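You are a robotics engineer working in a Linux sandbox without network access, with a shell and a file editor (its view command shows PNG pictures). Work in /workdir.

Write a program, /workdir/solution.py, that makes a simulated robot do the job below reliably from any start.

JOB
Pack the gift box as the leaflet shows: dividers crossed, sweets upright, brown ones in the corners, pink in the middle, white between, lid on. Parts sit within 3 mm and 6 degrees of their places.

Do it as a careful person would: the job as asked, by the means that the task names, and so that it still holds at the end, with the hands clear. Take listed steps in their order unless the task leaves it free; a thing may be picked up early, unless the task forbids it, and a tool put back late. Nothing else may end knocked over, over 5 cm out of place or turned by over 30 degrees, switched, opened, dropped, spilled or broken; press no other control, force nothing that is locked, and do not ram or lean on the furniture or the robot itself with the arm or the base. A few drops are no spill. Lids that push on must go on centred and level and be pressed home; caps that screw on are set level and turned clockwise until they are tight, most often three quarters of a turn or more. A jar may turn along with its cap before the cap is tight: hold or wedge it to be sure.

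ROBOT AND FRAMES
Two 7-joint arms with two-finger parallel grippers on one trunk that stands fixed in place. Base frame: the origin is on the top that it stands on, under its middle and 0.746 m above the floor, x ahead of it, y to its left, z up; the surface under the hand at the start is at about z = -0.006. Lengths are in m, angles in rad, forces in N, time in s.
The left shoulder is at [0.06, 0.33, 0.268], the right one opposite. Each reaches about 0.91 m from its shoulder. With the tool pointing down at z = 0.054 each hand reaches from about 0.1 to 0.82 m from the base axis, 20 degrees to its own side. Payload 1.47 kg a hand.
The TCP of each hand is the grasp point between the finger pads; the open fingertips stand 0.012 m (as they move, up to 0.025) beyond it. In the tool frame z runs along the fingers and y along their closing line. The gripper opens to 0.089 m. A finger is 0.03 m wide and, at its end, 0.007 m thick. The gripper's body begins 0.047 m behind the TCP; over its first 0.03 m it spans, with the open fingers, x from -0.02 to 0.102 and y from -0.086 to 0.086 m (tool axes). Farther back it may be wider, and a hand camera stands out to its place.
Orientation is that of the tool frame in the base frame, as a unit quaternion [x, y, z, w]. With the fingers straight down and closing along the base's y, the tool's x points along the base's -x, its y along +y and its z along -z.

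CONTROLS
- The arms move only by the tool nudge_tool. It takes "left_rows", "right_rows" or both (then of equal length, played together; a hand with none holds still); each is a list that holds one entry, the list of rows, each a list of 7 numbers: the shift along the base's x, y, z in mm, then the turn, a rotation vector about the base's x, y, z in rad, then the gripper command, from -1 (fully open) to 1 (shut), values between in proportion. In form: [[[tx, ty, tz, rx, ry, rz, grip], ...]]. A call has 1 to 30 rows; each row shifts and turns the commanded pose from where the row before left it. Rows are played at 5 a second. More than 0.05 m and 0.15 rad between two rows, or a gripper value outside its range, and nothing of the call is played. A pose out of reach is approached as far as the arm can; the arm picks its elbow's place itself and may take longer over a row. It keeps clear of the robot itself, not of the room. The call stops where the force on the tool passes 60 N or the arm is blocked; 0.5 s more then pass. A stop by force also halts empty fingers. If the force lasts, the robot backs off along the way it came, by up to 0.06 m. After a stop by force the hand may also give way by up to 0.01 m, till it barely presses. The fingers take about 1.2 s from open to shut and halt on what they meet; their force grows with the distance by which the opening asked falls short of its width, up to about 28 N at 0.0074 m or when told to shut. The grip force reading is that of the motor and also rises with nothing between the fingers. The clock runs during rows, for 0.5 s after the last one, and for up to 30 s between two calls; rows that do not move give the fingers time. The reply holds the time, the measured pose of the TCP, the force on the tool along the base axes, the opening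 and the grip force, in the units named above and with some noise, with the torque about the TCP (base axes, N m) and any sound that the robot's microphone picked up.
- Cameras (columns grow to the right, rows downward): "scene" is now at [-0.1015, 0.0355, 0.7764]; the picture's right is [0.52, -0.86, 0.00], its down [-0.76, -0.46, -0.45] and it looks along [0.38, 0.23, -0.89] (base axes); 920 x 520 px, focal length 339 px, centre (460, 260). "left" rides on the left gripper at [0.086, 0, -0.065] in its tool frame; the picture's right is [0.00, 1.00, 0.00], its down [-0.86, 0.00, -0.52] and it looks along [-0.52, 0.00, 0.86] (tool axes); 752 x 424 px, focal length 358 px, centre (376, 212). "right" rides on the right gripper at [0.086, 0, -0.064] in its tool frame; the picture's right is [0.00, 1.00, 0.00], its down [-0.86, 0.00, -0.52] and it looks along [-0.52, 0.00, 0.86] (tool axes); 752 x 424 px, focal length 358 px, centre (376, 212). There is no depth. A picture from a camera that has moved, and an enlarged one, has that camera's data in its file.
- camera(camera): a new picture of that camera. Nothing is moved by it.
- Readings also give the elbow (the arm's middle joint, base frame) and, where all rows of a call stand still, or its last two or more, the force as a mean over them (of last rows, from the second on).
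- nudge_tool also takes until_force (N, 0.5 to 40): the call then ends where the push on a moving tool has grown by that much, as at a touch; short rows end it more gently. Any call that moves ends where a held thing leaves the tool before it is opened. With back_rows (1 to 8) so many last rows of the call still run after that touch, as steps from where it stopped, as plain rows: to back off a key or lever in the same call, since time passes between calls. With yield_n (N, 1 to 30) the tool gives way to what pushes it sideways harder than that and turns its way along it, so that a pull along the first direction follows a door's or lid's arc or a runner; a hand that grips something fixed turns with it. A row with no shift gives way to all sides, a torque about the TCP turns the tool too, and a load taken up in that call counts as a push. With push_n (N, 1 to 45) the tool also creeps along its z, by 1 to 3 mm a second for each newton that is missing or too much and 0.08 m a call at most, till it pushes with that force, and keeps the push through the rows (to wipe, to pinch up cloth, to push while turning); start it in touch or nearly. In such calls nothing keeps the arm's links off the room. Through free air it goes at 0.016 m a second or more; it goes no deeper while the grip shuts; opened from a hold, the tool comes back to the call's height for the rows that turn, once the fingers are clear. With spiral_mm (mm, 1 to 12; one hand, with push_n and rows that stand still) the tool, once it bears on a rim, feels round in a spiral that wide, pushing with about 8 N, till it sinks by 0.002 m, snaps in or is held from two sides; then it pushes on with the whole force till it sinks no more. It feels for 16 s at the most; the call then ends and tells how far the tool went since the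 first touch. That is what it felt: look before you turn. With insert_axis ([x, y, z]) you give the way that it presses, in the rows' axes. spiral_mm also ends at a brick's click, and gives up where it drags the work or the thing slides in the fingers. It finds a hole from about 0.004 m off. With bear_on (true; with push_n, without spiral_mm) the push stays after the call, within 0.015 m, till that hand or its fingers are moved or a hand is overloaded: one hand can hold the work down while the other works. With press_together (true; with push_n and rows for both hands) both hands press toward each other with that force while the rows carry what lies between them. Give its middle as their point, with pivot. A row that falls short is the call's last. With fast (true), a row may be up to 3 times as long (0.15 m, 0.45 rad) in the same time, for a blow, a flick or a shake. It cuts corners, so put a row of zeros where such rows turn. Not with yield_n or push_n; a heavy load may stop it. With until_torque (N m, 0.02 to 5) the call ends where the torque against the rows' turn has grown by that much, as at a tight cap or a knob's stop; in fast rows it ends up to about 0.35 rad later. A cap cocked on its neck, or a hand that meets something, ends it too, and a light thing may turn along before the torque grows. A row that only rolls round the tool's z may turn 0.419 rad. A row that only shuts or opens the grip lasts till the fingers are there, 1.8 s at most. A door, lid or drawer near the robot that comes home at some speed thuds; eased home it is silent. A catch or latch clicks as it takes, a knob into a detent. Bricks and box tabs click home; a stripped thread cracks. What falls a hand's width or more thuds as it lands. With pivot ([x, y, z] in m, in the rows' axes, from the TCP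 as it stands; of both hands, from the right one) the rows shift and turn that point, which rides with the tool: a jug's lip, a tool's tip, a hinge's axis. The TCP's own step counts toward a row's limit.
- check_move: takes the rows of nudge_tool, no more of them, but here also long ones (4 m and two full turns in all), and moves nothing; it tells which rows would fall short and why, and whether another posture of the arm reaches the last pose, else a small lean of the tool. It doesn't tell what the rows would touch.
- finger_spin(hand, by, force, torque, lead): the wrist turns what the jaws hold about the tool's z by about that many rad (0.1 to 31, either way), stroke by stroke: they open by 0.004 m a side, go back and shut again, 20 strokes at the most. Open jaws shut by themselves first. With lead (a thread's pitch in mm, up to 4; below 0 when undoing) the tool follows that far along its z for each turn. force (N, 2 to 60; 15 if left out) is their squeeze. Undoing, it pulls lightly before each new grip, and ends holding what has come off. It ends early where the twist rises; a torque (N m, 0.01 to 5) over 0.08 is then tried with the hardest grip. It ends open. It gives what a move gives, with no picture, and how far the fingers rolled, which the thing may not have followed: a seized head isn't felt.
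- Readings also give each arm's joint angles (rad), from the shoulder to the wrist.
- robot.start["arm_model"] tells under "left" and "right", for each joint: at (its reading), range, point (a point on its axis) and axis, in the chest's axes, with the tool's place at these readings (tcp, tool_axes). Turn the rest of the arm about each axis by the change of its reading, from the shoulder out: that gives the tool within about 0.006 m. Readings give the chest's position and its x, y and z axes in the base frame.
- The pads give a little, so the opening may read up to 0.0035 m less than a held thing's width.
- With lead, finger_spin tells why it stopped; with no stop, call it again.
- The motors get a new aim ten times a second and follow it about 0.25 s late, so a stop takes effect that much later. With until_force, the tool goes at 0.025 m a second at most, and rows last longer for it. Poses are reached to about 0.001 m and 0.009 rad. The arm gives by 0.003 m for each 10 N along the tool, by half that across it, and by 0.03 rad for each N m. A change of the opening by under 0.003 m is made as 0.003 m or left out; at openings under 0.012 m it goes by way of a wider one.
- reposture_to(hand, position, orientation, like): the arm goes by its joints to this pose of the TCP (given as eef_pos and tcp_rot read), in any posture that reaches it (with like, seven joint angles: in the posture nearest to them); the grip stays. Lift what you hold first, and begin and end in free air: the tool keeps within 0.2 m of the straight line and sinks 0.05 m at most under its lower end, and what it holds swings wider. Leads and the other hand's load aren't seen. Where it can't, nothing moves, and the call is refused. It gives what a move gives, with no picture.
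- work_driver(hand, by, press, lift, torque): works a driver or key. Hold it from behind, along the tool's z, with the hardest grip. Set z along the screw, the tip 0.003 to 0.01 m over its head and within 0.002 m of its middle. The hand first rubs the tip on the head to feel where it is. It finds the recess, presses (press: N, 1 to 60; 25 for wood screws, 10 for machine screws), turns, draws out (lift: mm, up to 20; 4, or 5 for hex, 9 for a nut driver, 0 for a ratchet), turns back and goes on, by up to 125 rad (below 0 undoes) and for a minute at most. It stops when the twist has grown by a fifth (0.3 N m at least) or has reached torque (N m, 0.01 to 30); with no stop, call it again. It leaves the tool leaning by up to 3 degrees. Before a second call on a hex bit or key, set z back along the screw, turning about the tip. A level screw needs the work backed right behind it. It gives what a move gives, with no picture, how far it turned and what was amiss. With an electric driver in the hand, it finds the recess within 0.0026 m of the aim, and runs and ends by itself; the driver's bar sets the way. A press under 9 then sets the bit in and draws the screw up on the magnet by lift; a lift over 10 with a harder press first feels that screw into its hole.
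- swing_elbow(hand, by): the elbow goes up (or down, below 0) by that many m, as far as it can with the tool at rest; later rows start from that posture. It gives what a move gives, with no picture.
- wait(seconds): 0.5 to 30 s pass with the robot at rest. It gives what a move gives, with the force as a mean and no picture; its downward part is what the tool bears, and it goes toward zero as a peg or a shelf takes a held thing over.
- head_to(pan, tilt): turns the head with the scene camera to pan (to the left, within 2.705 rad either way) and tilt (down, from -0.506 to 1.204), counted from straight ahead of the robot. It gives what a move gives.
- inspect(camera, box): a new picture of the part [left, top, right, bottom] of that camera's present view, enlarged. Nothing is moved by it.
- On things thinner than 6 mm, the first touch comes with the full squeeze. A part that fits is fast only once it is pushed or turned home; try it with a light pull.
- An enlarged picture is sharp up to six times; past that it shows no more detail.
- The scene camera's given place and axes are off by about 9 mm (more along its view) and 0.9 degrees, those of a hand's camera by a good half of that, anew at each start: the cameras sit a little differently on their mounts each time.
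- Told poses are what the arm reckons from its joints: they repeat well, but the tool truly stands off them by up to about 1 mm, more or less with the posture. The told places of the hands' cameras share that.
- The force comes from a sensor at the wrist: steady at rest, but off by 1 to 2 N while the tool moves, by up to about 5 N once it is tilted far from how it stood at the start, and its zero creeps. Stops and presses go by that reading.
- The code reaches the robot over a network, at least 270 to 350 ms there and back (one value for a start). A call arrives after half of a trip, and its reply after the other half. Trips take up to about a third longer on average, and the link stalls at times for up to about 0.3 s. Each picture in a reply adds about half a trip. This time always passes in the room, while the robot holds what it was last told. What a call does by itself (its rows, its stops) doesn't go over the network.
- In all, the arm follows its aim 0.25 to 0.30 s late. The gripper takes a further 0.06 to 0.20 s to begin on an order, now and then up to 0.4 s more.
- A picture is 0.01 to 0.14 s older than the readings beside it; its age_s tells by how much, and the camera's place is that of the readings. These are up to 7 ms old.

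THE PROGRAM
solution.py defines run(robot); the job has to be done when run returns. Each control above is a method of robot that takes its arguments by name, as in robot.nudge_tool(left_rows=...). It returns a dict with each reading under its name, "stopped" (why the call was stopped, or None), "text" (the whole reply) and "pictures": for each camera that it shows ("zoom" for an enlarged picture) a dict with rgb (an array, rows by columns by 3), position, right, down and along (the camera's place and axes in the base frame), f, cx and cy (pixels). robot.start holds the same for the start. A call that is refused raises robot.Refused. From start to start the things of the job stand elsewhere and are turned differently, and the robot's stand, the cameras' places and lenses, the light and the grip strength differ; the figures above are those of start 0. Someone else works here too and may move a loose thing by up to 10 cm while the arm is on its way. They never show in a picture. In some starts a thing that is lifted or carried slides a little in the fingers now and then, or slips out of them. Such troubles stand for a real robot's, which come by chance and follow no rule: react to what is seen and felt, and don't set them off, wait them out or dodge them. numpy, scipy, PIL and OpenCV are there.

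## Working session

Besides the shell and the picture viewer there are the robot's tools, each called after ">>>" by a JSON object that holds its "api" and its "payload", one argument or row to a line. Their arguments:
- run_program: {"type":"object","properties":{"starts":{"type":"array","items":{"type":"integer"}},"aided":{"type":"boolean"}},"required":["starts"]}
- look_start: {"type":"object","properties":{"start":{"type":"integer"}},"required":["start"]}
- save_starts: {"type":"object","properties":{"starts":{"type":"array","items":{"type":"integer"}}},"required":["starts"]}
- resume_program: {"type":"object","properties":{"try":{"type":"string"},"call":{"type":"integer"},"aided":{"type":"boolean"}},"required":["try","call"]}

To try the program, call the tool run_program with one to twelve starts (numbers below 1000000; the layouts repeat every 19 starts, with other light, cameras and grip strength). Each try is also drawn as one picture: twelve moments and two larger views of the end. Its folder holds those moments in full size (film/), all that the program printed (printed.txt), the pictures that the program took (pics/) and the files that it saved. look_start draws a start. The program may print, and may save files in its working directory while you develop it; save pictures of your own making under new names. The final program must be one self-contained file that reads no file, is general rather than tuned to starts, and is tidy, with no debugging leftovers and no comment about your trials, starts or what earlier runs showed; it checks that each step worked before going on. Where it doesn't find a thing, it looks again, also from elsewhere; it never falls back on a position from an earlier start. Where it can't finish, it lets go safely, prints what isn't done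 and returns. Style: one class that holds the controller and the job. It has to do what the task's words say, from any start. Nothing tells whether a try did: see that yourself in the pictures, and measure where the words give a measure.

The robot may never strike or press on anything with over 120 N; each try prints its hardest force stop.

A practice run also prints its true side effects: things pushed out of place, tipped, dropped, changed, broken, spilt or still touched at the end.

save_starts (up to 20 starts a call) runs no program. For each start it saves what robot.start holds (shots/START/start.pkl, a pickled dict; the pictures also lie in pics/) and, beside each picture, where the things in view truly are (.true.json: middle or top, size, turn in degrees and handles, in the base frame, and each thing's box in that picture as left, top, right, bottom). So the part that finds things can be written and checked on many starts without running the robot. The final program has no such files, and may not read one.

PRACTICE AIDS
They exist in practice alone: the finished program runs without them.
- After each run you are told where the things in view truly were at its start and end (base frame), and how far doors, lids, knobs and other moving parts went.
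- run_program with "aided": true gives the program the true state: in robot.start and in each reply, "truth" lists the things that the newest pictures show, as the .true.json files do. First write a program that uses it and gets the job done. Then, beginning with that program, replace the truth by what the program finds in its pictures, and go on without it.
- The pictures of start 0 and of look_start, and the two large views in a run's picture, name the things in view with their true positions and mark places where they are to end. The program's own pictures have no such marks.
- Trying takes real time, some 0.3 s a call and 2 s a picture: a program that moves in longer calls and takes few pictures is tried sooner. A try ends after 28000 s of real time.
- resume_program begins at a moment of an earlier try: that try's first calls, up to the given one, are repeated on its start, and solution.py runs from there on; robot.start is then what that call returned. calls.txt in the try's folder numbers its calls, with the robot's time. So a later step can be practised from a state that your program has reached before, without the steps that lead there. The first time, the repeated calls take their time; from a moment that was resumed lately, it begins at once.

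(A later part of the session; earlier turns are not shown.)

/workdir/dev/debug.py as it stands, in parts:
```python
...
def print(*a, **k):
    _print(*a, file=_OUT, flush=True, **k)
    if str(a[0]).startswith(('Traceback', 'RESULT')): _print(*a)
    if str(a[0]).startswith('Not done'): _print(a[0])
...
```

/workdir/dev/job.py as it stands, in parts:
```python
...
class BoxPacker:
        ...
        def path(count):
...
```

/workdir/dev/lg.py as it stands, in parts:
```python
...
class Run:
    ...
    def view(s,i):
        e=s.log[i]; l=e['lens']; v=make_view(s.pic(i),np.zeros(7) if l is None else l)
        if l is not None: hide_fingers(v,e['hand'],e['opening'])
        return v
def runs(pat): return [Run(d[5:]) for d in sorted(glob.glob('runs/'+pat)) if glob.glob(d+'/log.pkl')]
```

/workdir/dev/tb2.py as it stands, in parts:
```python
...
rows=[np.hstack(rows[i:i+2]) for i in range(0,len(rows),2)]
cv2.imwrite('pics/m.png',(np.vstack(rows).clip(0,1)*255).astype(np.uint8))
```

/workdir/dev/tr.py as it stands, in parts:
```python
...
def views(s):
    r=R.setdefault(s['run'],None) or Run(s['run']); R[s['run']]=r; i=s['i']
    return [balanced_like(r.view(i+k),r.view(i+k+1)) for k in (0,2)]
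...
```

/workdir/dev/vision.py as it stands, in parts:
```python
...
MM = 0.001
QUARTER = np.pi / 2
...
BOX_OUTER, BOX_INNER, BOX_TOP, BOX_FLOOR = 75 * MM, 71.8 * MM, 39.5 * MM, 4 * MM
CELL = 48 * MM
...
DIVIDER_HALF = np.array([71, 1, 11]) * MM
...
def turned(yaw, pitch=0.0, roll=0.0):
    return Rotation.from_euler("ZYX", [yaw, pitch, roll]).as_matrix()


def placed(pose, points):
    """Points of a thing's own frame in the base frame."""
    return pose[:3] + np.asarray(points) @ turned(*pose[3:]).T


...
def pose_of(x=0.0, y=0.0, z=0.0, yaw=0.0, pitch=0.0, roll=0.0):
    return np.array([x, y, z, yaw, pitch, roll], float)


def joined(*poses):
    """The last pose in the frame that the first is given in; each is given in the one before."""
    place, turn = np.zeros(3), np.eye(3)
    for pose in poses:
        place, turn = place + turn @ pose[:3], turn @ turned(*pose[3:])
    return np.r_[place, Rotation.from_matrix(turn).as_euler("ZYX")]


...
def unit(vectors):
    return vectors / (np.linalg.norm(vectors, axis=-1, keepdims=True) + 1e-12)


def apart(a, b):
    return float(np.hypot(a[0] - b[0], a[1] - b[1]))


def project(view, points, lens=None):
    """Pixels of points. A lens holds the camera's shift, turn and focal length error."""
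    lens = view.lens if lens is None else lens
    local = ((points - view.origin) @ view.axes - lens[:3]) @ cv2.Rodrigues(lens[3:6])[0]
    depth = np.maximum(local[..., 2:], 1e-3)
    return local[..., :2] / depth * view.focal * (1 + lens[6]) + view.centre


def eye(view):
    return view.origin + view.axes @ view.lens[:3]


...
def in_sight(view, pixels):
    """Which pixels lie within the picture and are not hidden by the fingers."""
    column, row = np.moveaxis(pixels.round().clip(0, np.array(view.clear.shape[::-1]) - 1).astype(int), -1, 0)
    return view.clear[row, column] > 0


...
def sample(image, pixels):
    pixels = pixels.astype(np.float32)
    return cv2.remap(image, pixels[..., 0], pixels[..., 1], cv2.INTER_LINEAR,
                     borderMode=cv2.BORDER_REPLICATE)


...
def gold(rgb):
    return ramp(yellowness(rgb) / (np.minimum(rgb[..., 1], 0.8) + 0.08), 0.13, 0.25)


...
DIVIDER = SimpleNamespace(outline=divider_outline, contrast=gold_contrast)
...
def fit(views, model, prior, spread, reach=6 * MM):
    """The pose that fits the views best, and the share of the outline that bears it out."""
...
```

>>> {"api": "run_program", "payload": {
  "starts": [7,8,10,11,12,15,17,20,22,28,33,37],
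  "aided": true
}}

```text
start 7: the program ran to its end; ended at 367 s after 160 calls; force stops 0; side effects: none; picture: runs/065_start7/film.png
truly, at the start (base frame, m): gift box middle [0.276, 0.042, 0.015], turned -93.0 degrees; gold divider middle [0.129, 0.207, 0.012], turned -87.0 degrees; gold divider middle [0.174, 0.21, 0.012], turned -87.0 degrees; gold divider middle [0.219, 0.213, 0.012], turned -87.0 degrees; gold divider middle [0.264, 0.215, 0.012], turned -87.0 degrees; chocolate sweet middle [0.291, -0.117, 0.015], turned 135.0 degrees; chocolate sweet middle [0.281, -0.18, 0.015], turned -178.0 degrees; chocolate sweet middle [0.27, -0.243, 0.015], turned -131.0 degrees; chocolate sweet middle [0.355, -0.128, 0.015], turned -84.0 degrees; coconut sweet middle [0.344, -0.191, 0.015], turned -37.0 degrees; coconut sweet middle [0.333, -0.254, 0.015], turned 10.0 degrees; coconut sweet middle [0.418, -0.138, 0.015], turned 57.0 degrees; coconut sweet middle [0.407, -0.202, 0.015], turned 104.0 degrees; strawberry sweet middle [0.396, -0.265, 0.015], turned 151.0 degrees; gift box lid middle [0.308, 0.442, 0.016], turned 39.0 degrees; leaflet middle [0.578, 0.069, 0.128], turned -83.0 degrees
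truly, at the end (base frame, m): gift box middle [0.276, 0.042, 0.015], turned -94.0 degrees; gold divider middle [0.252, 0.043, 0.01], turned -93.0 degrees; gold divider middle [0.3, 0.04, 0.01], turned -94.0 degrees; gold divider middle [0.25, 0.182, 0.011], turned -55.0 degrees; gold divider middle [0.275, 0.018, 0.01], turned -4.0 degrees; chocolate sweet middle [0.291, -0.117, 0.015], turned 135.0 degrees; chocolate sweet middle [0.281, -0.18, 0.015], turned -178.0 degrees; chocolate sweet middle [0.27, -0.243, 0.015], turned -131.0 degrees; chocolate sweet middle [0.355, -0.128, 0.015], turned -84.0 degrees; coconut sweet middle [0.344, -0.191, 0.015], turned -37.0 degrees; coconut sweet middle [0.333, -0.254, 0.015], turned 10.0 degrees; coconut sweet middle [0.418, -0.138, 0.015], turned 57.0 degrees; coconut sweet middle [0.407, -0.202, 0.015], turned 104.0 degrees; strawberry sweet middle [0.396, -0.265, 0.015], turned 151.0 degrees; spiked wheel middle [0.382, -0.932, 0.002], turned -16.0 degrees
RESULT k 3 f 0.36 call 150
RESULT [([-35.0, 138.0, 15.0], [5.0, 25.0], 86)]

start 8: the program ran to its end; ended at 615 s after 310 calls; force stops 0; side effects: none; picture: runs/065_start8/film.png
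truly, at the start (base frame, m): gift box middle [0.31, 0.015, 0.014], turned -123.0 degrees; gold divider middle [0.198, 0.238, 0.011], turned -100.0 degrees; gold divider middle [0.242, 0.23, 0.011], turned -100.0 degrees; gold divider middle [0.286, 0.222, 0.011], turned -100.0 degrees; gold divider middle [0.331, 0.214, 0.011], turned -100.0 degrees; chocolate sweet middle [0.225, -0.159, 0.014], turned 130.0 degrees; chocolate sweet middle [0.209, -0.221, 0.014], turned 177.0 degrees; chocolate sweet middle [0.193, -0.283, 0.014], turned -136.0 degrees; chocolate sweet middle [0.287, -0.176, 0.014], turned -89.0 degrees; coconut sweet middle [0.271, -0.237, 0.014], turned -42.0 degrees; coconut sweet middle [0.255, -0.299, 0.014], turned 5.0 degrees; coconut sweet middle [0.349, -0.192, 0.014], turned 52.0 degrees; coconut sweet middle [0.333, -0.254, 0.014], turned 99.0 degrees; strawberry sweet middle [0.317, -0.316, 0.014], turned 146.0 degrees; gift box lid middle [0.273, 0.494, 0.015], turned 88.0 degrees; leaflet middle [0.528, -0.09, 0.127], turned -94.0 degrees
truly, at the end (base frame, m): gift box middle [0.312, 0.018, 0.014], turned -124.0 degrees; gold divider middle [0.292, 0.031, 0.009], turned -124.0 degrees; gold divider middle [0.332, 0.005, 0.009], turned -124.0 degrees; gold divider middle [0.298, -0.002, 0.009], turned -33.0 degrees; gold divider middle [0.329, 0.113, 0.033], turned -56.0 degrees; chocolate sweet middle [0.225, -0.159, 0.014], turned 130.0 degrees; chocolate sweet middle [0.209, -0.221, 0.014], turned 177.0 degrees; chocolate sweet middle [0.193, -0.283, 0.014], turned -136.0 degrees; chocolate sweet middle [0.287, -0.176, 0.014], turned -89.0 degrees; coconut sweet middle [0.271, -0.237, 0.014], turned -42.0 degrees; coconut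 sweet middle [0.255, -0.299, 0.014], turned 5.0 degrees; coconut sweet middle [0.349, -0.192, 0.014], turned 52.0 degrees; coconut sweet middle [0.333, -0.254, 0.014], turned 99.0 degrees; strawberry sweet middle [0.317, -0.316, 0.014], turned 146.0 degrees; spiked wheel middle [0.139, -0.978, 0.001], turned -27.0 degrees
RESULT trouble pack_divider [1] call 64 it is not where it was seen
RESULT trouble pack_divider [1] call 110 it does not keep still
RESULT trouble pack_divider [3] call 272 it is not where it was seen
RESULT k 3 f 0.71 call 303
RESULT [([-40.0, 88.0, 39.0], [-0.0, 77.0], 153)]

start 10: the program ran to its end; ended at 279 s after 123 calls; force stops 0; side effects: none; picture: runs/065_start10/film.png
truly, at the start (base frame, m): gift box middle [0.35, 0.005, 0.014], turned -83.0 degrees; gold divider middle [0.127, 0.187, 0.011], turned -90.0 degrees; gold divider middle [0.172, 0.187, 0.011], turned -90.0 degrees; gold divider middle [0.217, 0.187, 0.011], turned -90.0 degrees; gold divider middle [0.262, 0.186, 0.011], turned -90.0 degrees; chocolate sweet middle [0.269, -0.158, 0.013], turned 125.0 degrees; chocolate sweet middle [0.248, -0.218, 0.013], turned 172.0 degrees; chocolate sweet middle [0.227, -0.278, 0.013], turned -141.0 degrees; chocolate sweet middle [0.33, -0.179, 0.013], turned -94.0 degrees; coconut sweet middle [0.308, -0.239, 0.013], turned -47.0 degrees; coconut sweet middle [0.287, -0.3, 0.013], turned 0.0 degrees; coconut sweet middle [0.39, -0.2, 0.013], turned 47.0 degrees; coconut sweet middle [0.369, -0.261, 0.013], turned 94.0 degrees; strawberry sweet middle [0.347, -0.321, 0.013], turned 141.0 degrees; gift box lid middle [0.261, 0.41, 0.014], turned -179.0 degrees; leaflet middle [0.584, -0.036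, 0.126], turned -92.0 degrees
truly, at the end (base frame, m): gift box middle [0.351, 0.005, 0.014], turned -82.0 degrees; gold divider middle [0.328, 0.001, 0.009], turned -82.0 degrees; gold divider middle [0.375, 0.008, 0.009], turned -82.0 degrees; gold divider middle [0.217, 0.187, 0.011], turned -90.0 degrees; gold divider middle [0.347, 0.016, 0.025], turned -152.0 degrees; chocolate sweet middle [0.269, -0.158, 0.013], turned 125.0 degrees; chocolate sweet middle [0.248, -0.218, 0.013], turned 172.0 degrees; chocolate sweet middle [0.227, -0.278, 0.013], turned -141.0 degrees; chocolate sweet middle [0.33, -0.179, 0.013], turned -94.0 degrees; coconut sweet middle [0.308, -0.239, 0.013], turned -47.0 degrees; coconut sweet middle [0.287, -0.3, 0.013], turned 0.0 degrees; coconut sweet middle [0.39, -0.2, 0.013], turned 47.0 degrees; coconut sweet middle [0.369, -0.261, 0.013], turned 94.0 degrees; strawberry sweet middle [0.347, -0.321, 0.013], turned 141.0 degrees; gift box lid middle [0.261, 0.41, 0.014], turned -179.0 degrees
RESULT k 2 f 0.88 call 114
RESULT [([-3.0, 13.0, 32.0], [21.0, 43.0], 87)]

start 11: the program ran to its end; ended at 263 s after 117 calls; force stops 0; side effects: none; picture: runs/065_start11/film.png
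truly, at the start (base frame, m): gift box middle [0.401, 0.03, 0.012], turned -92.0 degrees; gold divider middle [0.28, 0.204, 0.009], turned -85.0 degrees; gold divider middle [0.325, 0.208, 0.009], turned -85.0 degrees; gold divider middle [0.369, 0.212, 0.009], turned -85.0 degrees; gold divider middle [0.414, 0.216, 0.009], turned -85.0 degrees; chocolate sweet middle [0.203, -0.156, 0.011], turned 157.0 degrees; chocolate sweet middle [0.216, -0.218, 0.011], turned -156.0 degrees; chocolate sweet middle [0.23, -0.281, 0.011], turned -109.0 degrees; chocolate sweet middle [0.265, -0.142, 0.011], turned -62.0 degrees; coconut sweet middle [0.279, -0.205, 0.011], turned -15.0 degrees; coconut sweet middle [0.292, -0.267, 0.011], turned 32.0 degrees; coconut sweet middle [0.328, -0.129, 0.011], turned 79.0 degrees; coconut sweet middle [0.341, -0.191, 0.011], turned 126.0 degrees; strawberry sweet middle [0.355, -0.254, 0.011], turned 173.0 degrees; gift box lid middle [0.428, 0.399, 0.012], turned 169.0 degrees; steel sweet tray middle [0.279, -0.205, -0.004], turned -78.0 degrees
truly, at the end (base frame, m): gift box middle [0.401, 0.03, 0.012], turned -92.0 degrees; gold divider middle [0.377, 0.03, 0.007], turned -92.0 degrees; gold divider middle [0.426, 0.028, 0.007], turned -92.0 degrees; gold divider middle [0.37, 0.213, 0.009], turned -86.0 degrees; gold divider middle [0.418, 0.147, -0.007], turned -158.0 degrees; chocolate sweet middle [0.203, -0.156, 0.011], turned 157.0 degrees; chocolate sweet middle [0.216, -0.218, 0.011], turned -156.0 degrees; chocolate sweet middle [0.23, -0.281, 0.011], turned -109.0 degrees; chocolate sweet middle [0.265, -0.142, 0.011], turned -62.0 degrees; coconut sweet middle [0.279, -0.205, 0.011], turned -15.0 degrees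; coconut sweet middle [0.292, -0.267, 0.011], turned 32.0 degrees; coconut sweet middle [0.328, -0.129, 0.011], turned 79.0 degrees; coconut sweet middle [0.341, -0.191, 0.011], turned 126.0 degrees; strawberry sweet middle [0.355, -0.254, 0.011], turned 173.0 degrees; gift box lid middle [0.428, 0.399, 0.012], turned 169.0 degrees; spiked wheel middle [0.398, -0.956, -0.001], turned -19.0 degrees
RESULT k 2 f 0.26 call 110
RESULT [([11.0, 118.0, 1.0], [0.0, 2.0], 90)]

start 12: the program ran to its end; ended at 204 s after 88 calls; force stops 0; side effects: none; picture: runs/065_start12/film.png
truly, at the start (base frame, m): gift box middle [0.326, 0.062, 0.02], turned 85.0 degrees; gold divider middle [0.253, 0.282, 0.017], turned -101.0 degrees; gold divider middle [0.297, 0.273, 0.017], turned -101.0 degrees; gold divider middle [0.341, 0.265, 0.017], turned -101.0 degrees; gold divider middle [0.385, 0.257, 0.017], turned -101.0 degrees; chocolate sweet middle [0.325, -0.101, 0.019], turned 112.0 degrees; chocolate sweet middle [0.291, -0.155, 0.019], turned 159.0 degrees; chocolate sweet middle [0.256, -0.208, 0.019], turned -154.0 degrees; chocolate sweet middle [0.379, -0.136, 0.019], turned -107.0 degrees; coconut sweet middle [0.344, -0.189, 0.019], turned -60.0 degrees; coconut sweet middle [0.31, -0.243, 0.019], turned -13.0 degrees; coconut sweet middle [0.433, -0.17, 0.019], turned 34.0 degrees; coconut sweet middle [0.398, -0.224, 0.019], turned 81.0 degrees; strawberry sweet middle [0.363, -0.278, 0.019], turned 128.0 degrees; gift box lid middle [0.37, 0.448, 0.02], turned -91.0 degrees; steel sweet tray middle [0.344, -0.189, 0.004], turned -123.0 degrees
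truly, at the end (base frame, m): gift box middle [0.326, 0.062, 0.02], turned 85.0 degrees; gold divider middle [0.281, 0.206, 0.035], turned -101.0 degrees; gold divider middle [0.35, 0.06, 0.015], turned -95.0 degrees; gold divider middle [0.341, 0.265, 0.017], turned -101.0 degrees; gold divider middle [0.385, 0.256, 0.017], turned -101.0 degrees; chocolate sweet middle [0.325, -0.101, 0.019], turned 112.0 degrees; chocolate sweet middle [0.291, -0.155, 0.019], turned 159.0 degrees; chocolate sweet middle [0.256, -0.208, 0.019], turned -154.0 degrees; chocolate sweet middle [0.379, -0.136, 0.019], turned -107.0 degrees; coconut sweet middle [0.344, -0.189, 0.019], turned -60.0 degrees; coconut sweet middle [0.31, -0.243, 0.019], turned -13.0 degrees; coconut sweet middle [0.433, -0.17, 0.019], turned 34.0 degrees; coconut sweet middle [0.398, -0.224, 0.019], turned 81.0 degrees; strawberry sweet middle [0.363, -0.278, 0.019], turned 128.0 degrees; gift box lid middle [0.37, 0.448, 0.02], turned -91.0 degrees; spiked wheel middle [0.289, -0.917, 0.007], turned -24.0 degrees
RESULT k 1 f 0.44 call 78
RESULT [([-58.0, 138.0, 35.0], [6.0, 63.0], 14)]

start 15: the program ran to its end; ended at 178 s after 62 calls; force stops 0; side effects: none; picture: runs/065_start15/film.png
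truly, at the start (base frame, m): gift box middle [0.285, 0.039, 0.012], turned -84.0 degrees; gold divider middle [0.147, 0.204, 0.009], turned -77.0 degrees; gold divider middle [0.191, 0.214, 0.009], turned -77.0 degrees; gold divider middle [0.235, 0.224, 0.009], turned -77.0 degrees; gold divider middle [0.279, 0.234, 0.009], turned -77.0 degrees; chocolate sweet middle [0.239, -0.139, 0.012], turned 132.0 degrees; chocolate sweet middle [0.225, -0.201, 0.012], turned 179.0 degrees; chocolate sweet middle [0.21, -0.263, 0.012], turned -134.0 degrees; chocolate sweet middle [0.301, -0.153, 0.012], turned -87.0 degrees; coconut sweet middle [0.287, -0.216, 0.012], turned -40.0 degrees; coconut sweet middle [0.272, -0.278, 0.012], turned 7.0 degrees; coconut sweet middle [0.364, -0.168, 0.012], turned 54.0 degrees; coconut sweet middle [0.349, -0.23, 0.012], turned 101.0 degrees; strawberry sweet middle [0.335, -0.292, 0.012], turned 148.0 degrees; gift box lid middle [0.284, 0.431, 0.013], turned 86.0 degrees; leaflet middle [0.559, 0.15, 0.125], turned -75.0 degrees
truly, at the end (base frame, m): gift box middle [0.285, 0.039, 0.012], turned -84.0 degrees; gold divider middle [0.198, 0.203, 0.018], turned -78.0 degrees; gold divider middle [0.235, 0.224, 0.009], turned -77.0 degrees; gold divider middle [0.279, 0.234, 0.009], turned -77.0 degrees; chocolate sweet middle [0.239, -0.139, 0.012], turned 132.0 degrees; chocolate sweet middle [0.225, -0.201, 0.012], turned 179.0 degrees; chocolate sweet middle [0.21, -0.263, 0.012], turned -134.0 degrees; chocolate sweet middle [0.301, -0.153, 0.012], turned -87.0 degrees; coconut sweet middle [0.287, -0.216, 0.012], turned -40.0 degrees; coconut sweet middle [0.272, -0.278, 0.012], turned 7.0 degrees; coconut sweet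 middle [0.364, -0.168, 0.012], turned 54.0 degrees; coconut sweet middle [0.349, -0.23, 0.012], turned 101.0 degrees; strawberry sweet middle [0.335, -0.292, 0.012], turned 148.0 degrees
RESULT k 0 f 0.07 call 51
RESULT []

start 17: the program ran to its end; ended at 233 s after 98 calls; force stops 0; side effects: none; picture: runs/065_start17/film.png
truly, at the start (base frame, m): gift box middle [0.231, 0.05, 0.013], turned -80.0 degrees; gold divider middle [0.171, 0.214, 0.01], turned -61.0 degrees; gold divider middle [0.21, 0.236, 0.01], turned -61.0 degrees; gold divider middle [0.249, 0.258, 0.01], turned -61.0 degrees; gold divider middle [0.288, 0.28, 0.01], turned -61.0 degrees; chocolate sweet middle [0.237, -0.123, 0.012], turned 130.0 degrees; chocolate sweet middle [0.221, -0.184, 0.012], turned 177.0 degrees; chocolate sweet middle [0.204, -0.246, 0.012], turned -136.0 degrees; chocolate sweet middle [0.299, -0.139, 0.012], turned -89.0 degrees; coconut sweet middle [0.282, -0.201, 0.012], turned -42.0 degrees; coconut sweet middle [0.266, -0.263, 0.012], turned 5.0 degrees; coconut sweet middle [0.361, -0.156, 0.012], turned 52.0 degrees; coconut sweet middle [0.344, -0.218, 0.012], turned 99.0 degrees; strawberry sweet middle [0.328, -0.279, 0.012], turned 146.0 degrees; gift box lid middle [0.384, 0.512, 0.013], turned -8.0 degrees; steel sweet tray middle [0.282, -0.201, -0.003], turned -105.0 degrees
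truly, at the end (base frame, m): gift box middle [0.231, 0.05, 0.013], turned -80.0 degrees; gold divider middle [0.19, 0.195, 0.009], turned -63.0 degrees; gold divider middle [0.255, 0.054, 0.008], turned -79.0 degrees; gold divider middle [0.249, 0.258, 0.01], turned -61.0 degrees; chocolate sweet middle [0.237, -0.123, 0.012], turned 130.0 degrees; chocolate sweet middle [0.221, -0.184, 0.012], turned 177.0 degrees; chocolate sweet middle [0.204, -0.246, 0.012], turned -136.0 degrees; chocolate sweet middle [0.299, -0.139, 0.012], turned -89.0 degrees; coconut sweet middle [0.282, -0.201, 0.012], turned -42.0 degrees; coconut sweet middle [0.266, -0.263, 0.012], turned 5.0 degrees; coconut sweet middle [0.361, -0.156, 0.012], turned 52.0 degrees; coconut sweet middle [0.344, -0.218, 0.012], turned 99.0 degrees; strawberry sweet middle [0.328, -0.279, 0.012], turned 146.0 degrees; spiked wheel middle [0.307, -0.955, 0.0], turned -18.0 degrees
RESULT k 1 f 0.24 call 87
RESULT [([-13.0, 150.0, 16.0], [15.0, 17.0], 90)]

start 20: the program ran to its end; ended at 283 s after 126 calls; force stops 0; side effects: none; picture: runs/065_start20/film.png
truly, at the start (base frame, m): 
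truly, at the end (base frame, m): gift box middle [0.364, 0.045, 0.016], turned -5.0 degrees; gold divider middle [0.34, 0.048, 0.011], turned -95.0 degrees; gold divider middle [0.388, 0.043, 0.011], turned -94.0 degrees; gold divider middle [0.28, 0.243, 0.013], turned -94.0 degrees; gold divider middle [0.347, 0.142, 0.026], turned -141.0 degrees; chocolate sweet middle [0.199, -0.113, 0.015], turned 138.0 degrees; chocolate sweet middle [0.191, -0.176, 0.015], turned -175.0 degrees; chocolate sweet middle [0.183, -0.24, 0.015], turned -128.0 degrees; chocolate sweet middle [0.263, -0.121, 0.015], turned -81.0 degrees; coconut sweet middle [0.255, -0.184, 0.015], turned -34.0 degrees; coconut sweet middle [0.247, -0.248, 0.015], turned 13.0 degrees; coconut sweet middle [0.326, -0.128, 0.015], turned 60.0 degrees; coconut sweet middle [0.318, -0.192, 0.015], turned 107.0 degrees; strawberry sweet middle [0.31, -0.255, 0.015], turned 154.0 degrees; gift box lid middle [0.464, 0.441, 0.016], turned 77.0 degrees; spiked wheel middle [0.334, -0.941, 0.003], turned -21.0 degrees
RESULT k 2 f 0.51 call 119
RESULT [([-25.0, 96.0, 31.0], [1.0, 61.0], 109)]

start 22: the program ran to its end; ended at 239 s after 106 calls; force stops 0; side effects: none; picture: runs/065_start22/film.png
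truly, at the start (base frame, m): 
truly, at the end (base frame, m): gift box middle [0.365, 0.002, 0.018], turned 101.0 degrees; gold divider middle [0.341, -0.003, 0.013], turned -79.0 degrees; gold divider middle [0.389, 0.008, 0.013], turned -79.0 degrees; gold divider middle [0.359, 0.214, 0.015], turned -90.0 degrees; gold divider middle [0.389, 0.06, 0.035], turned -139.0 degrees; chocolate sweet middle [0.343, -0.159, 0.018], turned 135.0 degrees; chocolate sweet middle [0.332, -0.223, 0.018], turned -178.0 degrees; chocolate sweet middle [0.321, -0.286, 0.018], turned -131.0 degrees; chocolate sweet middle [0.406, -0.17, 0.018], turned -84.0 degrees; coconut sweet middle [0.395, -0.233, 0.018], turned -37.0 degrees; coconut sweet middle [0.384, -0.296, 0.018], turned 10.0 degrees; coconut sweet middle [0.469, -0.181, 0.018], turned 57.0 degrees; coconut sweet middle [0.458, -0.244, 0.018], turned 104.0 degrees; strawberry sweet middle [0.447, -0.307, 0.018], turned 151.0 degrees
RESULT k 2 f 0.74 call 99
RESULT [([35.0, 52.0, 37.0], [26.0, 49.0], 86)]

start 28: the program ran to its end; ended at 351 s after 163 calls; force stops 0; side effects: none; picture: runs/065_start28/film.png
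truly, at the start (base frame, m): 
truly, at the end (base frame, m): gift box middle [0.306, 0.021, 0.013], turned -75.0 degrees; gold divider middle [0.283, 0.014, 0.008], turned -75.0 degrees; gold divider middle [0.329, 0.027, 0.008], turned -75.0 degrees; gold divider middle [0.375, 0.183, 0.019], turned -112.0 degrees; gold divider middle [0.312, -0.002, 0.008], turned -165.0 degrees; chocolate sweet middle [0.245, -0.144, 0.013], turned 133.0 degrees; chocolate sweet middle [0.232, -0.207, 0.013], turned 180.0 degrees; chocolate sweet middle [0.218, -0.269, 0.013], turned -133.0 degrees; chocolate sweet middle [0.308, -0.157, 0.013], turned -86.0 degrees; coconut sweet middle [0.294, -0.22, 0.013], turned -39.0 degrees; coconut sweet middle [0.281, -0.283, 0.013], turned 8.0 degrees; coconut sweet middle [0.37, -0.171, 0.013], turned 55.0 degrees; coconut sweet middle [0.357, -0.233, 0.013], turned 102.0 degrees; strawberry sweet middle [0.344, -0.296, 0.013], turned 149.0 degrees; gift box lid middle [0.352, 0.472, 0.014], turned -59.0 degrees; spiked wheel middle [0.309, -0.961, 0.0], turned -23.0 degrees
RESULT trouble pack_divider [3] call 126 it slipped out of the fingers
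RESULT k 3 f 0.33 call 156
RESULT []

start 33: the program ran to its end; ended at 295 s after 122 calls; force stops 0; side effects: none; picture: runs/065_start33/film.png
truly, at the start (base frame, m): 
truly, at the end (base frame, m): gift box middle [0.341, -0.009, 0.013], turned -95.0 degrees; gold divider middle [0.365, -0.011, 0.008], turned -95.0 degrees; gold divider middle [0.317, -0.007, 0.008], turned -95.0 degrees; gold divider middle [0.254, 0.179, 0.01], turned -77.0 degrees; gold divider middle [0.318, 0.043, 0.026], turned 122.0 degrees; chocolate sweet middle [0.274, -0.156, 0.012], turned 122.0 degrees; chocolate sweet middle [0.249, -0.215, 0.012], turned 169.0 degrees; chocolate sweet middle [0.224, -0.274, 0.012], turned -144.0 degrees; chocolate sweet middle [0.333, -0.181, 0.012], turned -97.0 degrees; coconut sweet middle [0.308, -0.24, 0.012], turned -50.0 degrees; coconut sweet middle [0.283, -0.299, 0.012], turned -3.0 degrees; coconut sweet middle [0.392, -0.206, 0.012], turned 44.0 degrees; coconut sweet middle [0.367, -0.265, 0.012], turned 91.0 degrees; strawberry sweet middle [0.342, -0.324, 0.012], turned 138.0 degrees; gift box lid middle [0.302, 0.385, 0.013], turned 142.0 degrees
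RESULT trouble pack_divider [1] call 62 it is not where it was seen
RESULT k 2 f 0.66 call 115
RESULT [([-28.0, 49.0, 33.0], [4.0, 62.0], 100)]

start 37: the program ran to its end; ended at 285 s after 124 calls; force stops 0; side effects: none; picture: runs/065_start37/film.png
truly, at the start (base frame, m): 
truly, at the end (base frame, m): gift box middle [0.334, 0.046, 0.019], turned -75.0 degrees; gold divider middle [0.311, 0.04, 0.014], turned -75.0 degrees; gold divider middle [0.357, 0.052, 0.014], turned -76.0 degrees; gold divider middle [0.289, 0.24, 0.016], turned -94.0 degrees; gold divider middle [0.346, 0.224, 0.015], turned -99.0 degrees; chocolate sweet middle [0.244, -0.112, 0.018], turned 122.0 degrees; chocolate sweet middle [0.219, -0.171, 0.018], turned 169.0 degrees; chocolate sweet middle [0.194, -0.23, 0.018], turned -144.0 degrees; chocolate sweet middle [0.303, -0.137, 0.018], turned -97.0 degrees; coconut sweet middle [0.278, -0.196, 0.018], turned -50.0 degrees; coconut sweet middle [0.253, -0.255, 0.018], turned -3.0 degrees; coconut sweet middle [0.362, -0.162, 0.018], turned 44.0 degrees; coconut sweet middle [0.337, -0.221, 0.018], turned 91.0 degrees; strawberry sweet middle [0.312, -0.28, 0.018], turned 138.0 degrees; gift box lid middle [0.511, 0.436, 0.019], turned -163.0 degrees; spiked wheel middle [0.216, -0.918, 0.006], turned -27.0 degrees
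RESULT k 2 f 0.11 call 117
RESULT [([56.0, 169.0, 16.0], [15.0, 17.0], 90)]
```

```bash
cd /workdir; cat dev/lg.py | head -50; python - <<'E'
import sys; sys.path.insert(0,'dev')
from lg import *
ims=[]
for r in runs('065_*'):
    i=len(r.log)-2; v=r.view(i); im=(v.rgb*200).clip(0,255).astype(np.uint8)[:,60:692].copy()
    im=cv2.resize(im,None,fx=.8,fy=.8,interpolation=cv2.INTER_AREA); cv2.putText(im,r.d[9:],(5,20),0,.7,(255,0,0),2); ims.append(im)
cv2.imwrite('pics/m.png',np.vstack([np.hstack(ims[k:k+3]) for k in range(0,12,3)])[...,::-1])
E
```

```text
import pickle,glob,json,sys,time
from vision import *
import vision
from tv import overlay,err
np.set_printoptions(precision=2,suppress=True,linewidth=200)
def P(p): return None if p is None else np.r_[p[:3]*1000,np.degrees(p[3:])].round(1).tolist()
class Run:
    def __init__(s,pat):
        s.d=sorted(glob.glob('runs/'+pat))[-1]; s.log=pickle.load(open(s.d+'/log.pkl','rb'))
        s.fs=[f for f in sorted(glob.glob(s.d+'/pics/*.png'),key=lambda f:int(f.split('/')[-1].split('_')[0])) if '/000_' not in f][-len(s.log):]
    def pic(s,i):
        j=json.load(open(s.fs[i][:-3]+'json')); j['rgb']=cv2.imread(s.fs[i])[...,::-1]; return j
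    def view(s,i):
        e=s.log[i]; l=e['lens']; v=make_view(s.pic(i),np.zeros(7) if l is None else l)
        if l is not None: hide_fingers(v,e['hand'],e['opening'])
        return v
def runs(pat): return [Run(d[5:]) for d in sorted(glob.glob('runs/'+pat)) if glob.glob(d+'/log.pkl')]
```

View /workdir/pics/m.png

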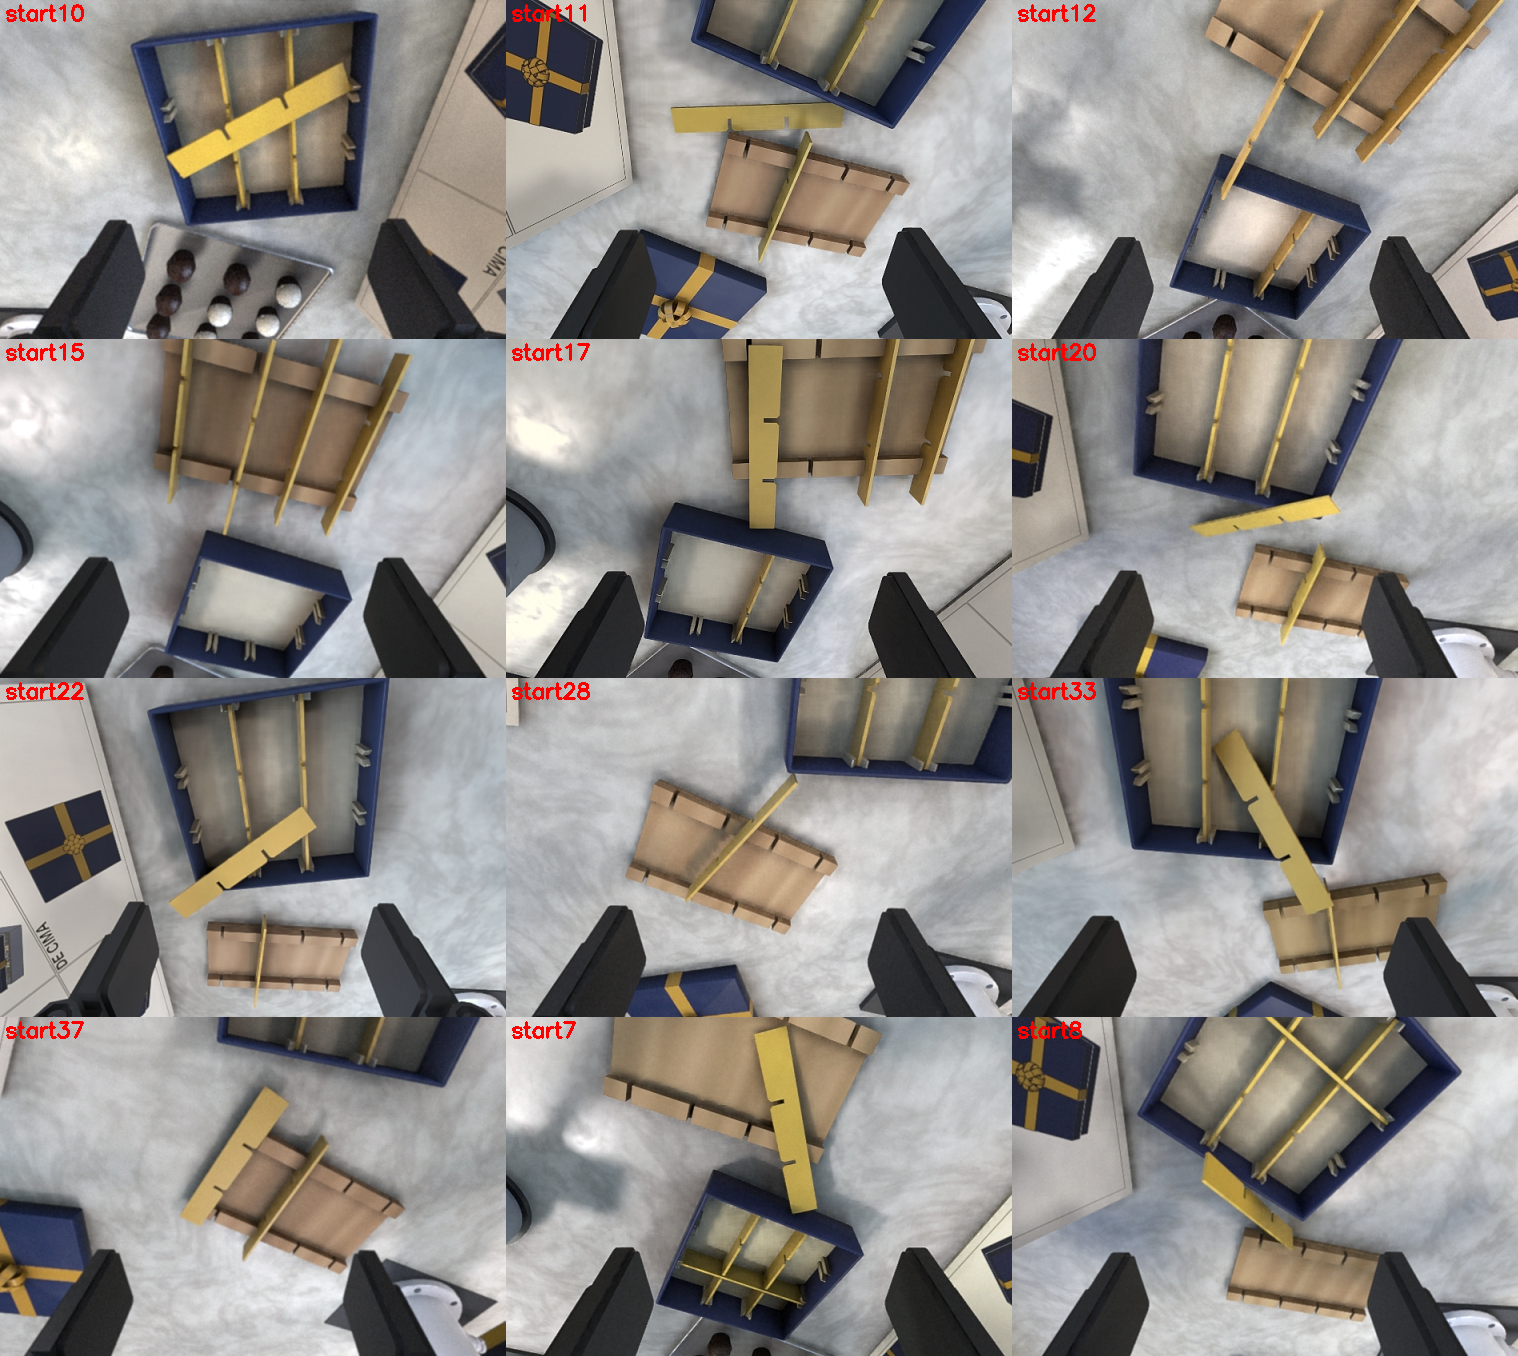

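```bash
cd /workdir && cat >> dev/vision.py <<'E'


# ---------------------------------------------------------------- dividers that have fallen

CORNERS = np.array(list(product((-1, 1), repeat=3)))


def blot(image, view, pose, half):
    """Clears the part of a view's map that a block covers."""
    pixels = project(view, placed(pose, CORNERS * half))
    cv2.fillConvexPoly(image, cv2.convexHull(pixels.round().astype(np.int32)), 0)


def covered_votes(views, maps, poses):
    """For each of many poses, the sum of the votes that a divider would cover in the views."""
    turns = Rotation.from_euler("ZYX", poses[:, 3:]).as_matrix()
    face = np.mgrid[-0.97:0.97:17j, :1, -0.8:0.8:4j].reshape(3, -1).T * DIVIDER_HALF
    points, sums = poses[:, None, :3] + face @ turns.transpose(0, 2, 1), []
    for view, votes in zip(views, maps):
        width = abs(np.einsum("ni,nij->nj", unit(eye(view) - poses[:, :3]), turns)) @ [0, 1, 0.2]
        sums.append(width * sample(votes, project(view, points)).mean(1))
    return np.sum(sums, axis=0)


def most_golden_pose(views, maps, points):
    """The divider's pose that covers the most votes, bred from lines through pairs of golden points."""
    random = np.random.default_rng(0)
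    first, second = random.choice(points, (2, 3000))
    way = unit(second - first)
    poses = np.c_[(first + second) / 2, np.arctan2(way[:, 1], way[:, 0]), -np.arcsin(way[:, 2]),
                  random.uniform(-QUARTER, QUARTER, len(way))]
    for scatter in np.geomspace(1, 0.05, 24):
        best = poses[np.argsort(-covered_votes(views, maps, poses))[:40]]
        steps = random.normal(size=(40, 40, 6)) * [0.008, 0.008, 0.008, 0.1, 0.15, 0.8] * scatter
        poses = np.r_[best, (best + steps * random.uniform(0, 1, (40, 40, 1))).reshape(-1, 6)]
    return poses[0]


def any_dividers(views, area, table, known):
    """The poses of the dividers in an area, however they lie, but for some known ones."""
    maps = [((2 * gold(view.rgb) - 1) * view.clear).astype(np.float32) for view in views]
    points = np.mgrid[-1:1:100j, -1:1:100j, 0:1:30j].reshape(3, -1).T * [area[2], area[2], 0.08] + [*area[:2], table]
    for _ in range(6):
        for view, votes in zip(views, maps):
            for pose in known:
                blot(votes, view, pose, DIVIDER_HALF + 1.5 * MM)
            pixels = project(view, points)
            points = points[in_sight(SimpleNamespace(clear=votes), pixels)]
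        if len(points) < 30:
            return
        pose = most_golden_pose(views, [cv2.GaussianBlur(votes, (0, 0), 2) for votes in maps], points)
        pose, share = fit(views, DIVIDER, pose, [5 * MM] * 3 + [0.05, 0.1, 0.3], 3 * MM)
        known = [pose]
        yield pose, share
E
cat > dev/tf.py <<'E'
from lg import *
SLOTS = ([pose_of(way * CELL / 2, 0, BOX_FLOOR + DIVIDER_HALF[2], QUARTER) for way in (1, -1)]
         + [pose_of(0, way * CELL / 2, BOX_FLOOR + DIVIDER_HALF[2]) for way in (-1, 1)])
ims=[]
for r in runs('065_*'):
    i=len(r.log)-2; V=[r.view(i),r.view(i+1)]; e=r.log[i]; k=pickle.loads(e['state'])['dividers_in']; t0=time.time()
    T=list({tuple(t['centre']):t for x in r.log[-4:] for t in x['truth'] or [] if 'divider' in t['name']}.values())
    print(r.d,k)
    I=[(np.dstack([gold(v.rgb)]*3)*120+v.rgb*100).clip(0,255).astype(np.uint8) for v in V]
    for pose,share in any_dividers(V,(*e['hand'][:2],.14),e['table'],[joined(e['box'],s) for s in SLOTS[:k]]):
        t=min(T,key=lambda t:apart(t['centre'],pose)); tilt=np.degrees(np.arccos(turned(*pose[3:])[2,2]))
        print('   %.2f'%share,((pose[:3]-t['centre'])*1000).round(1),'tilt %d/%d'%(tilt,t['tilt']),'z %.0f'%((pose[2]-e['table'])*1000),np.degrees(pose[4:]).round())
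        for v,im in zip(V,I): cv2.polylines(im,[cv2.convexHull(project(v,placed(pose,CORNERS*DIVIDER_HALF)).round().astype(np.int32))],1,(255,0,0) if share>.4 else (0,0,255))
    print('   time %.1f'%(time.time()-t0)); ims+=[cv2.resize(im[:,60:692],None,fx=.6,fy=.6,interpolation=cv2.INTER_AREA) for im in I]
cv2.imwrite('pics/m.png',np.vstack([np.hstack(ims[k:k+4]) for k in range(0,24,4)])[...,::-1])
E
python dev/tf.py
```

```text
runs/065_start10 2
   0.46 [ 1.7 -2.2 -4.1] tilt 48/87 z 28 [ 7. 48.]
   time 0.3
runs/065_start11 2
   0.90 [-0.1 -0.1  0.9] tilt 86/90 z 2 [ 0. 86.]
   0.88 [0.8 0.7 0.3] tilt 0/180 z 18 [0. 0.]
   0.33 [144.1   1.6  43.8] tilt 53/90 z 45 [48. 26.]
   0.32 [151.8   1.6  41.5] tilt 46/90 z 43 [-43. -21.]
   0.15 [149.5   4.   34.6] tilt 56/90 z 36 [51. 27.]
   0.22 [139.3   0.6  47.6] tilt 53/90 z 49 [-48. -26.]
   time 1.7
runs/065_start12 1
   0.83 [-0.7 -0.6  1.9] tilt 0/180 z 19 [-0. -0.]
   0.95 [ 0.1 -0.6  1. ] tilt 14/14 z 36 [-15.  -1.]
   0.79 [-0.6 -0.8  2.2] tilt 0/180 z 20 [ 0. -0.]
   time 0.8
runs/065_start15 0
   0.88 [ 1.5 -0.2 -0.7] tilt 0/180 z 16 [-0.  0.]
   0.88 [ 1.1 -0.1  0. ] tilt 0/180 z 17 [ 1. -1.]
   0.73 [ 0.3 -0.4 -1.7] tilt 0/0 z 15 [-0. -1.]
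   0.97 [1.5 0.  0.2] tilt 0/0 z 26 [-0. -0.]
   time 1.1
runs/065_start17 1
   0.94 [-0.6 -1.  -0.4] tilt 92/90 z 16 [  0. -93.]
   0.34 [ 13.8   3.  -22.1] tilt 70/180 z -5 [-1. 71.]
   0.86 [ 1.7 -1.2 -5.2] tilt 1/180 z 12 [1. 1.]
   0.32 [ 26.7 -44.4  -3.2] tilt 39/180 z 14 [-38. -14.]
   0.02 [  0.1  -4.7 -23.5] tilt 56/90 z -7 [56.  6.]
   0.02 [  0.1  -4.7 -23.5] tilt 56/90 z -7 [56.  6.]
   time 1.6
runs/065_start20 2
   0.91 [0.4 0.1 0. ] tilt 70/109 z 31 [-21. -69.]
   0.77 [0.5 0.7 0.8] tilt 1/180 z 19 [-1. -1.]
   time 0.5
runs/065_start22 2
   0.94 [ 0.3 -0.8  1.6] tilt 87/86 z 38 [ -7. -87.]
   0.12 [143.5  -7.9  -1.9] tilt 56/86 z 35 [-31.  50.]
   0.09 [146.6 -13.7 -15.8] tilt 63/86 z 21 [ 63. -14.]
   0.60 [ -0.6 -10.    2.9] tilt 1/180 z 20 [ 0. -1.]
   time 1.1
runs/065_start28 3
   0.90 [-0.1  0.7  1.6] tilt 0/179 z 27 [-1.  0.]
   time 0.3
runs/065_start33 2
   0.88 [ 1.   0.5 -0.4] tilt 80/100 z 32 [21. 80.]
   0.44 [-0.7  1.4 -2.3] tilt 10/180 z 14 [-2. 10.]
   time 0.5
runs/065_start37 2
   0.91 [-0.   0.6  0.9] tilt 93/90 z 17 [ 0. 94.]
   0.73 [-0.3  0.4  1.6] tilt 0/180 z 19 [-0. -1.]
   time 0.5
runs/065_start7 3
   0.97 [0.2 0.8 1.4] tilt 94/86 z 17 [ -6. -94.]
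   0.04 [32.  10.7  6.9] tilt 91/0 z 21 [ 46. -93.]
   time 0.5
runs/065_start8 3
   0.62 [  8.3  16.3 -29.9] tilt 89/153 z 9 [-20.  90.]
   0.22 [148.6  10.   27.2] tilt 44/0 z 42 [-43. -16.]
   0.34 [126.  -26.4  26.4] tilt 47/0 z 41 [17. 45.]
   time 0.8
```

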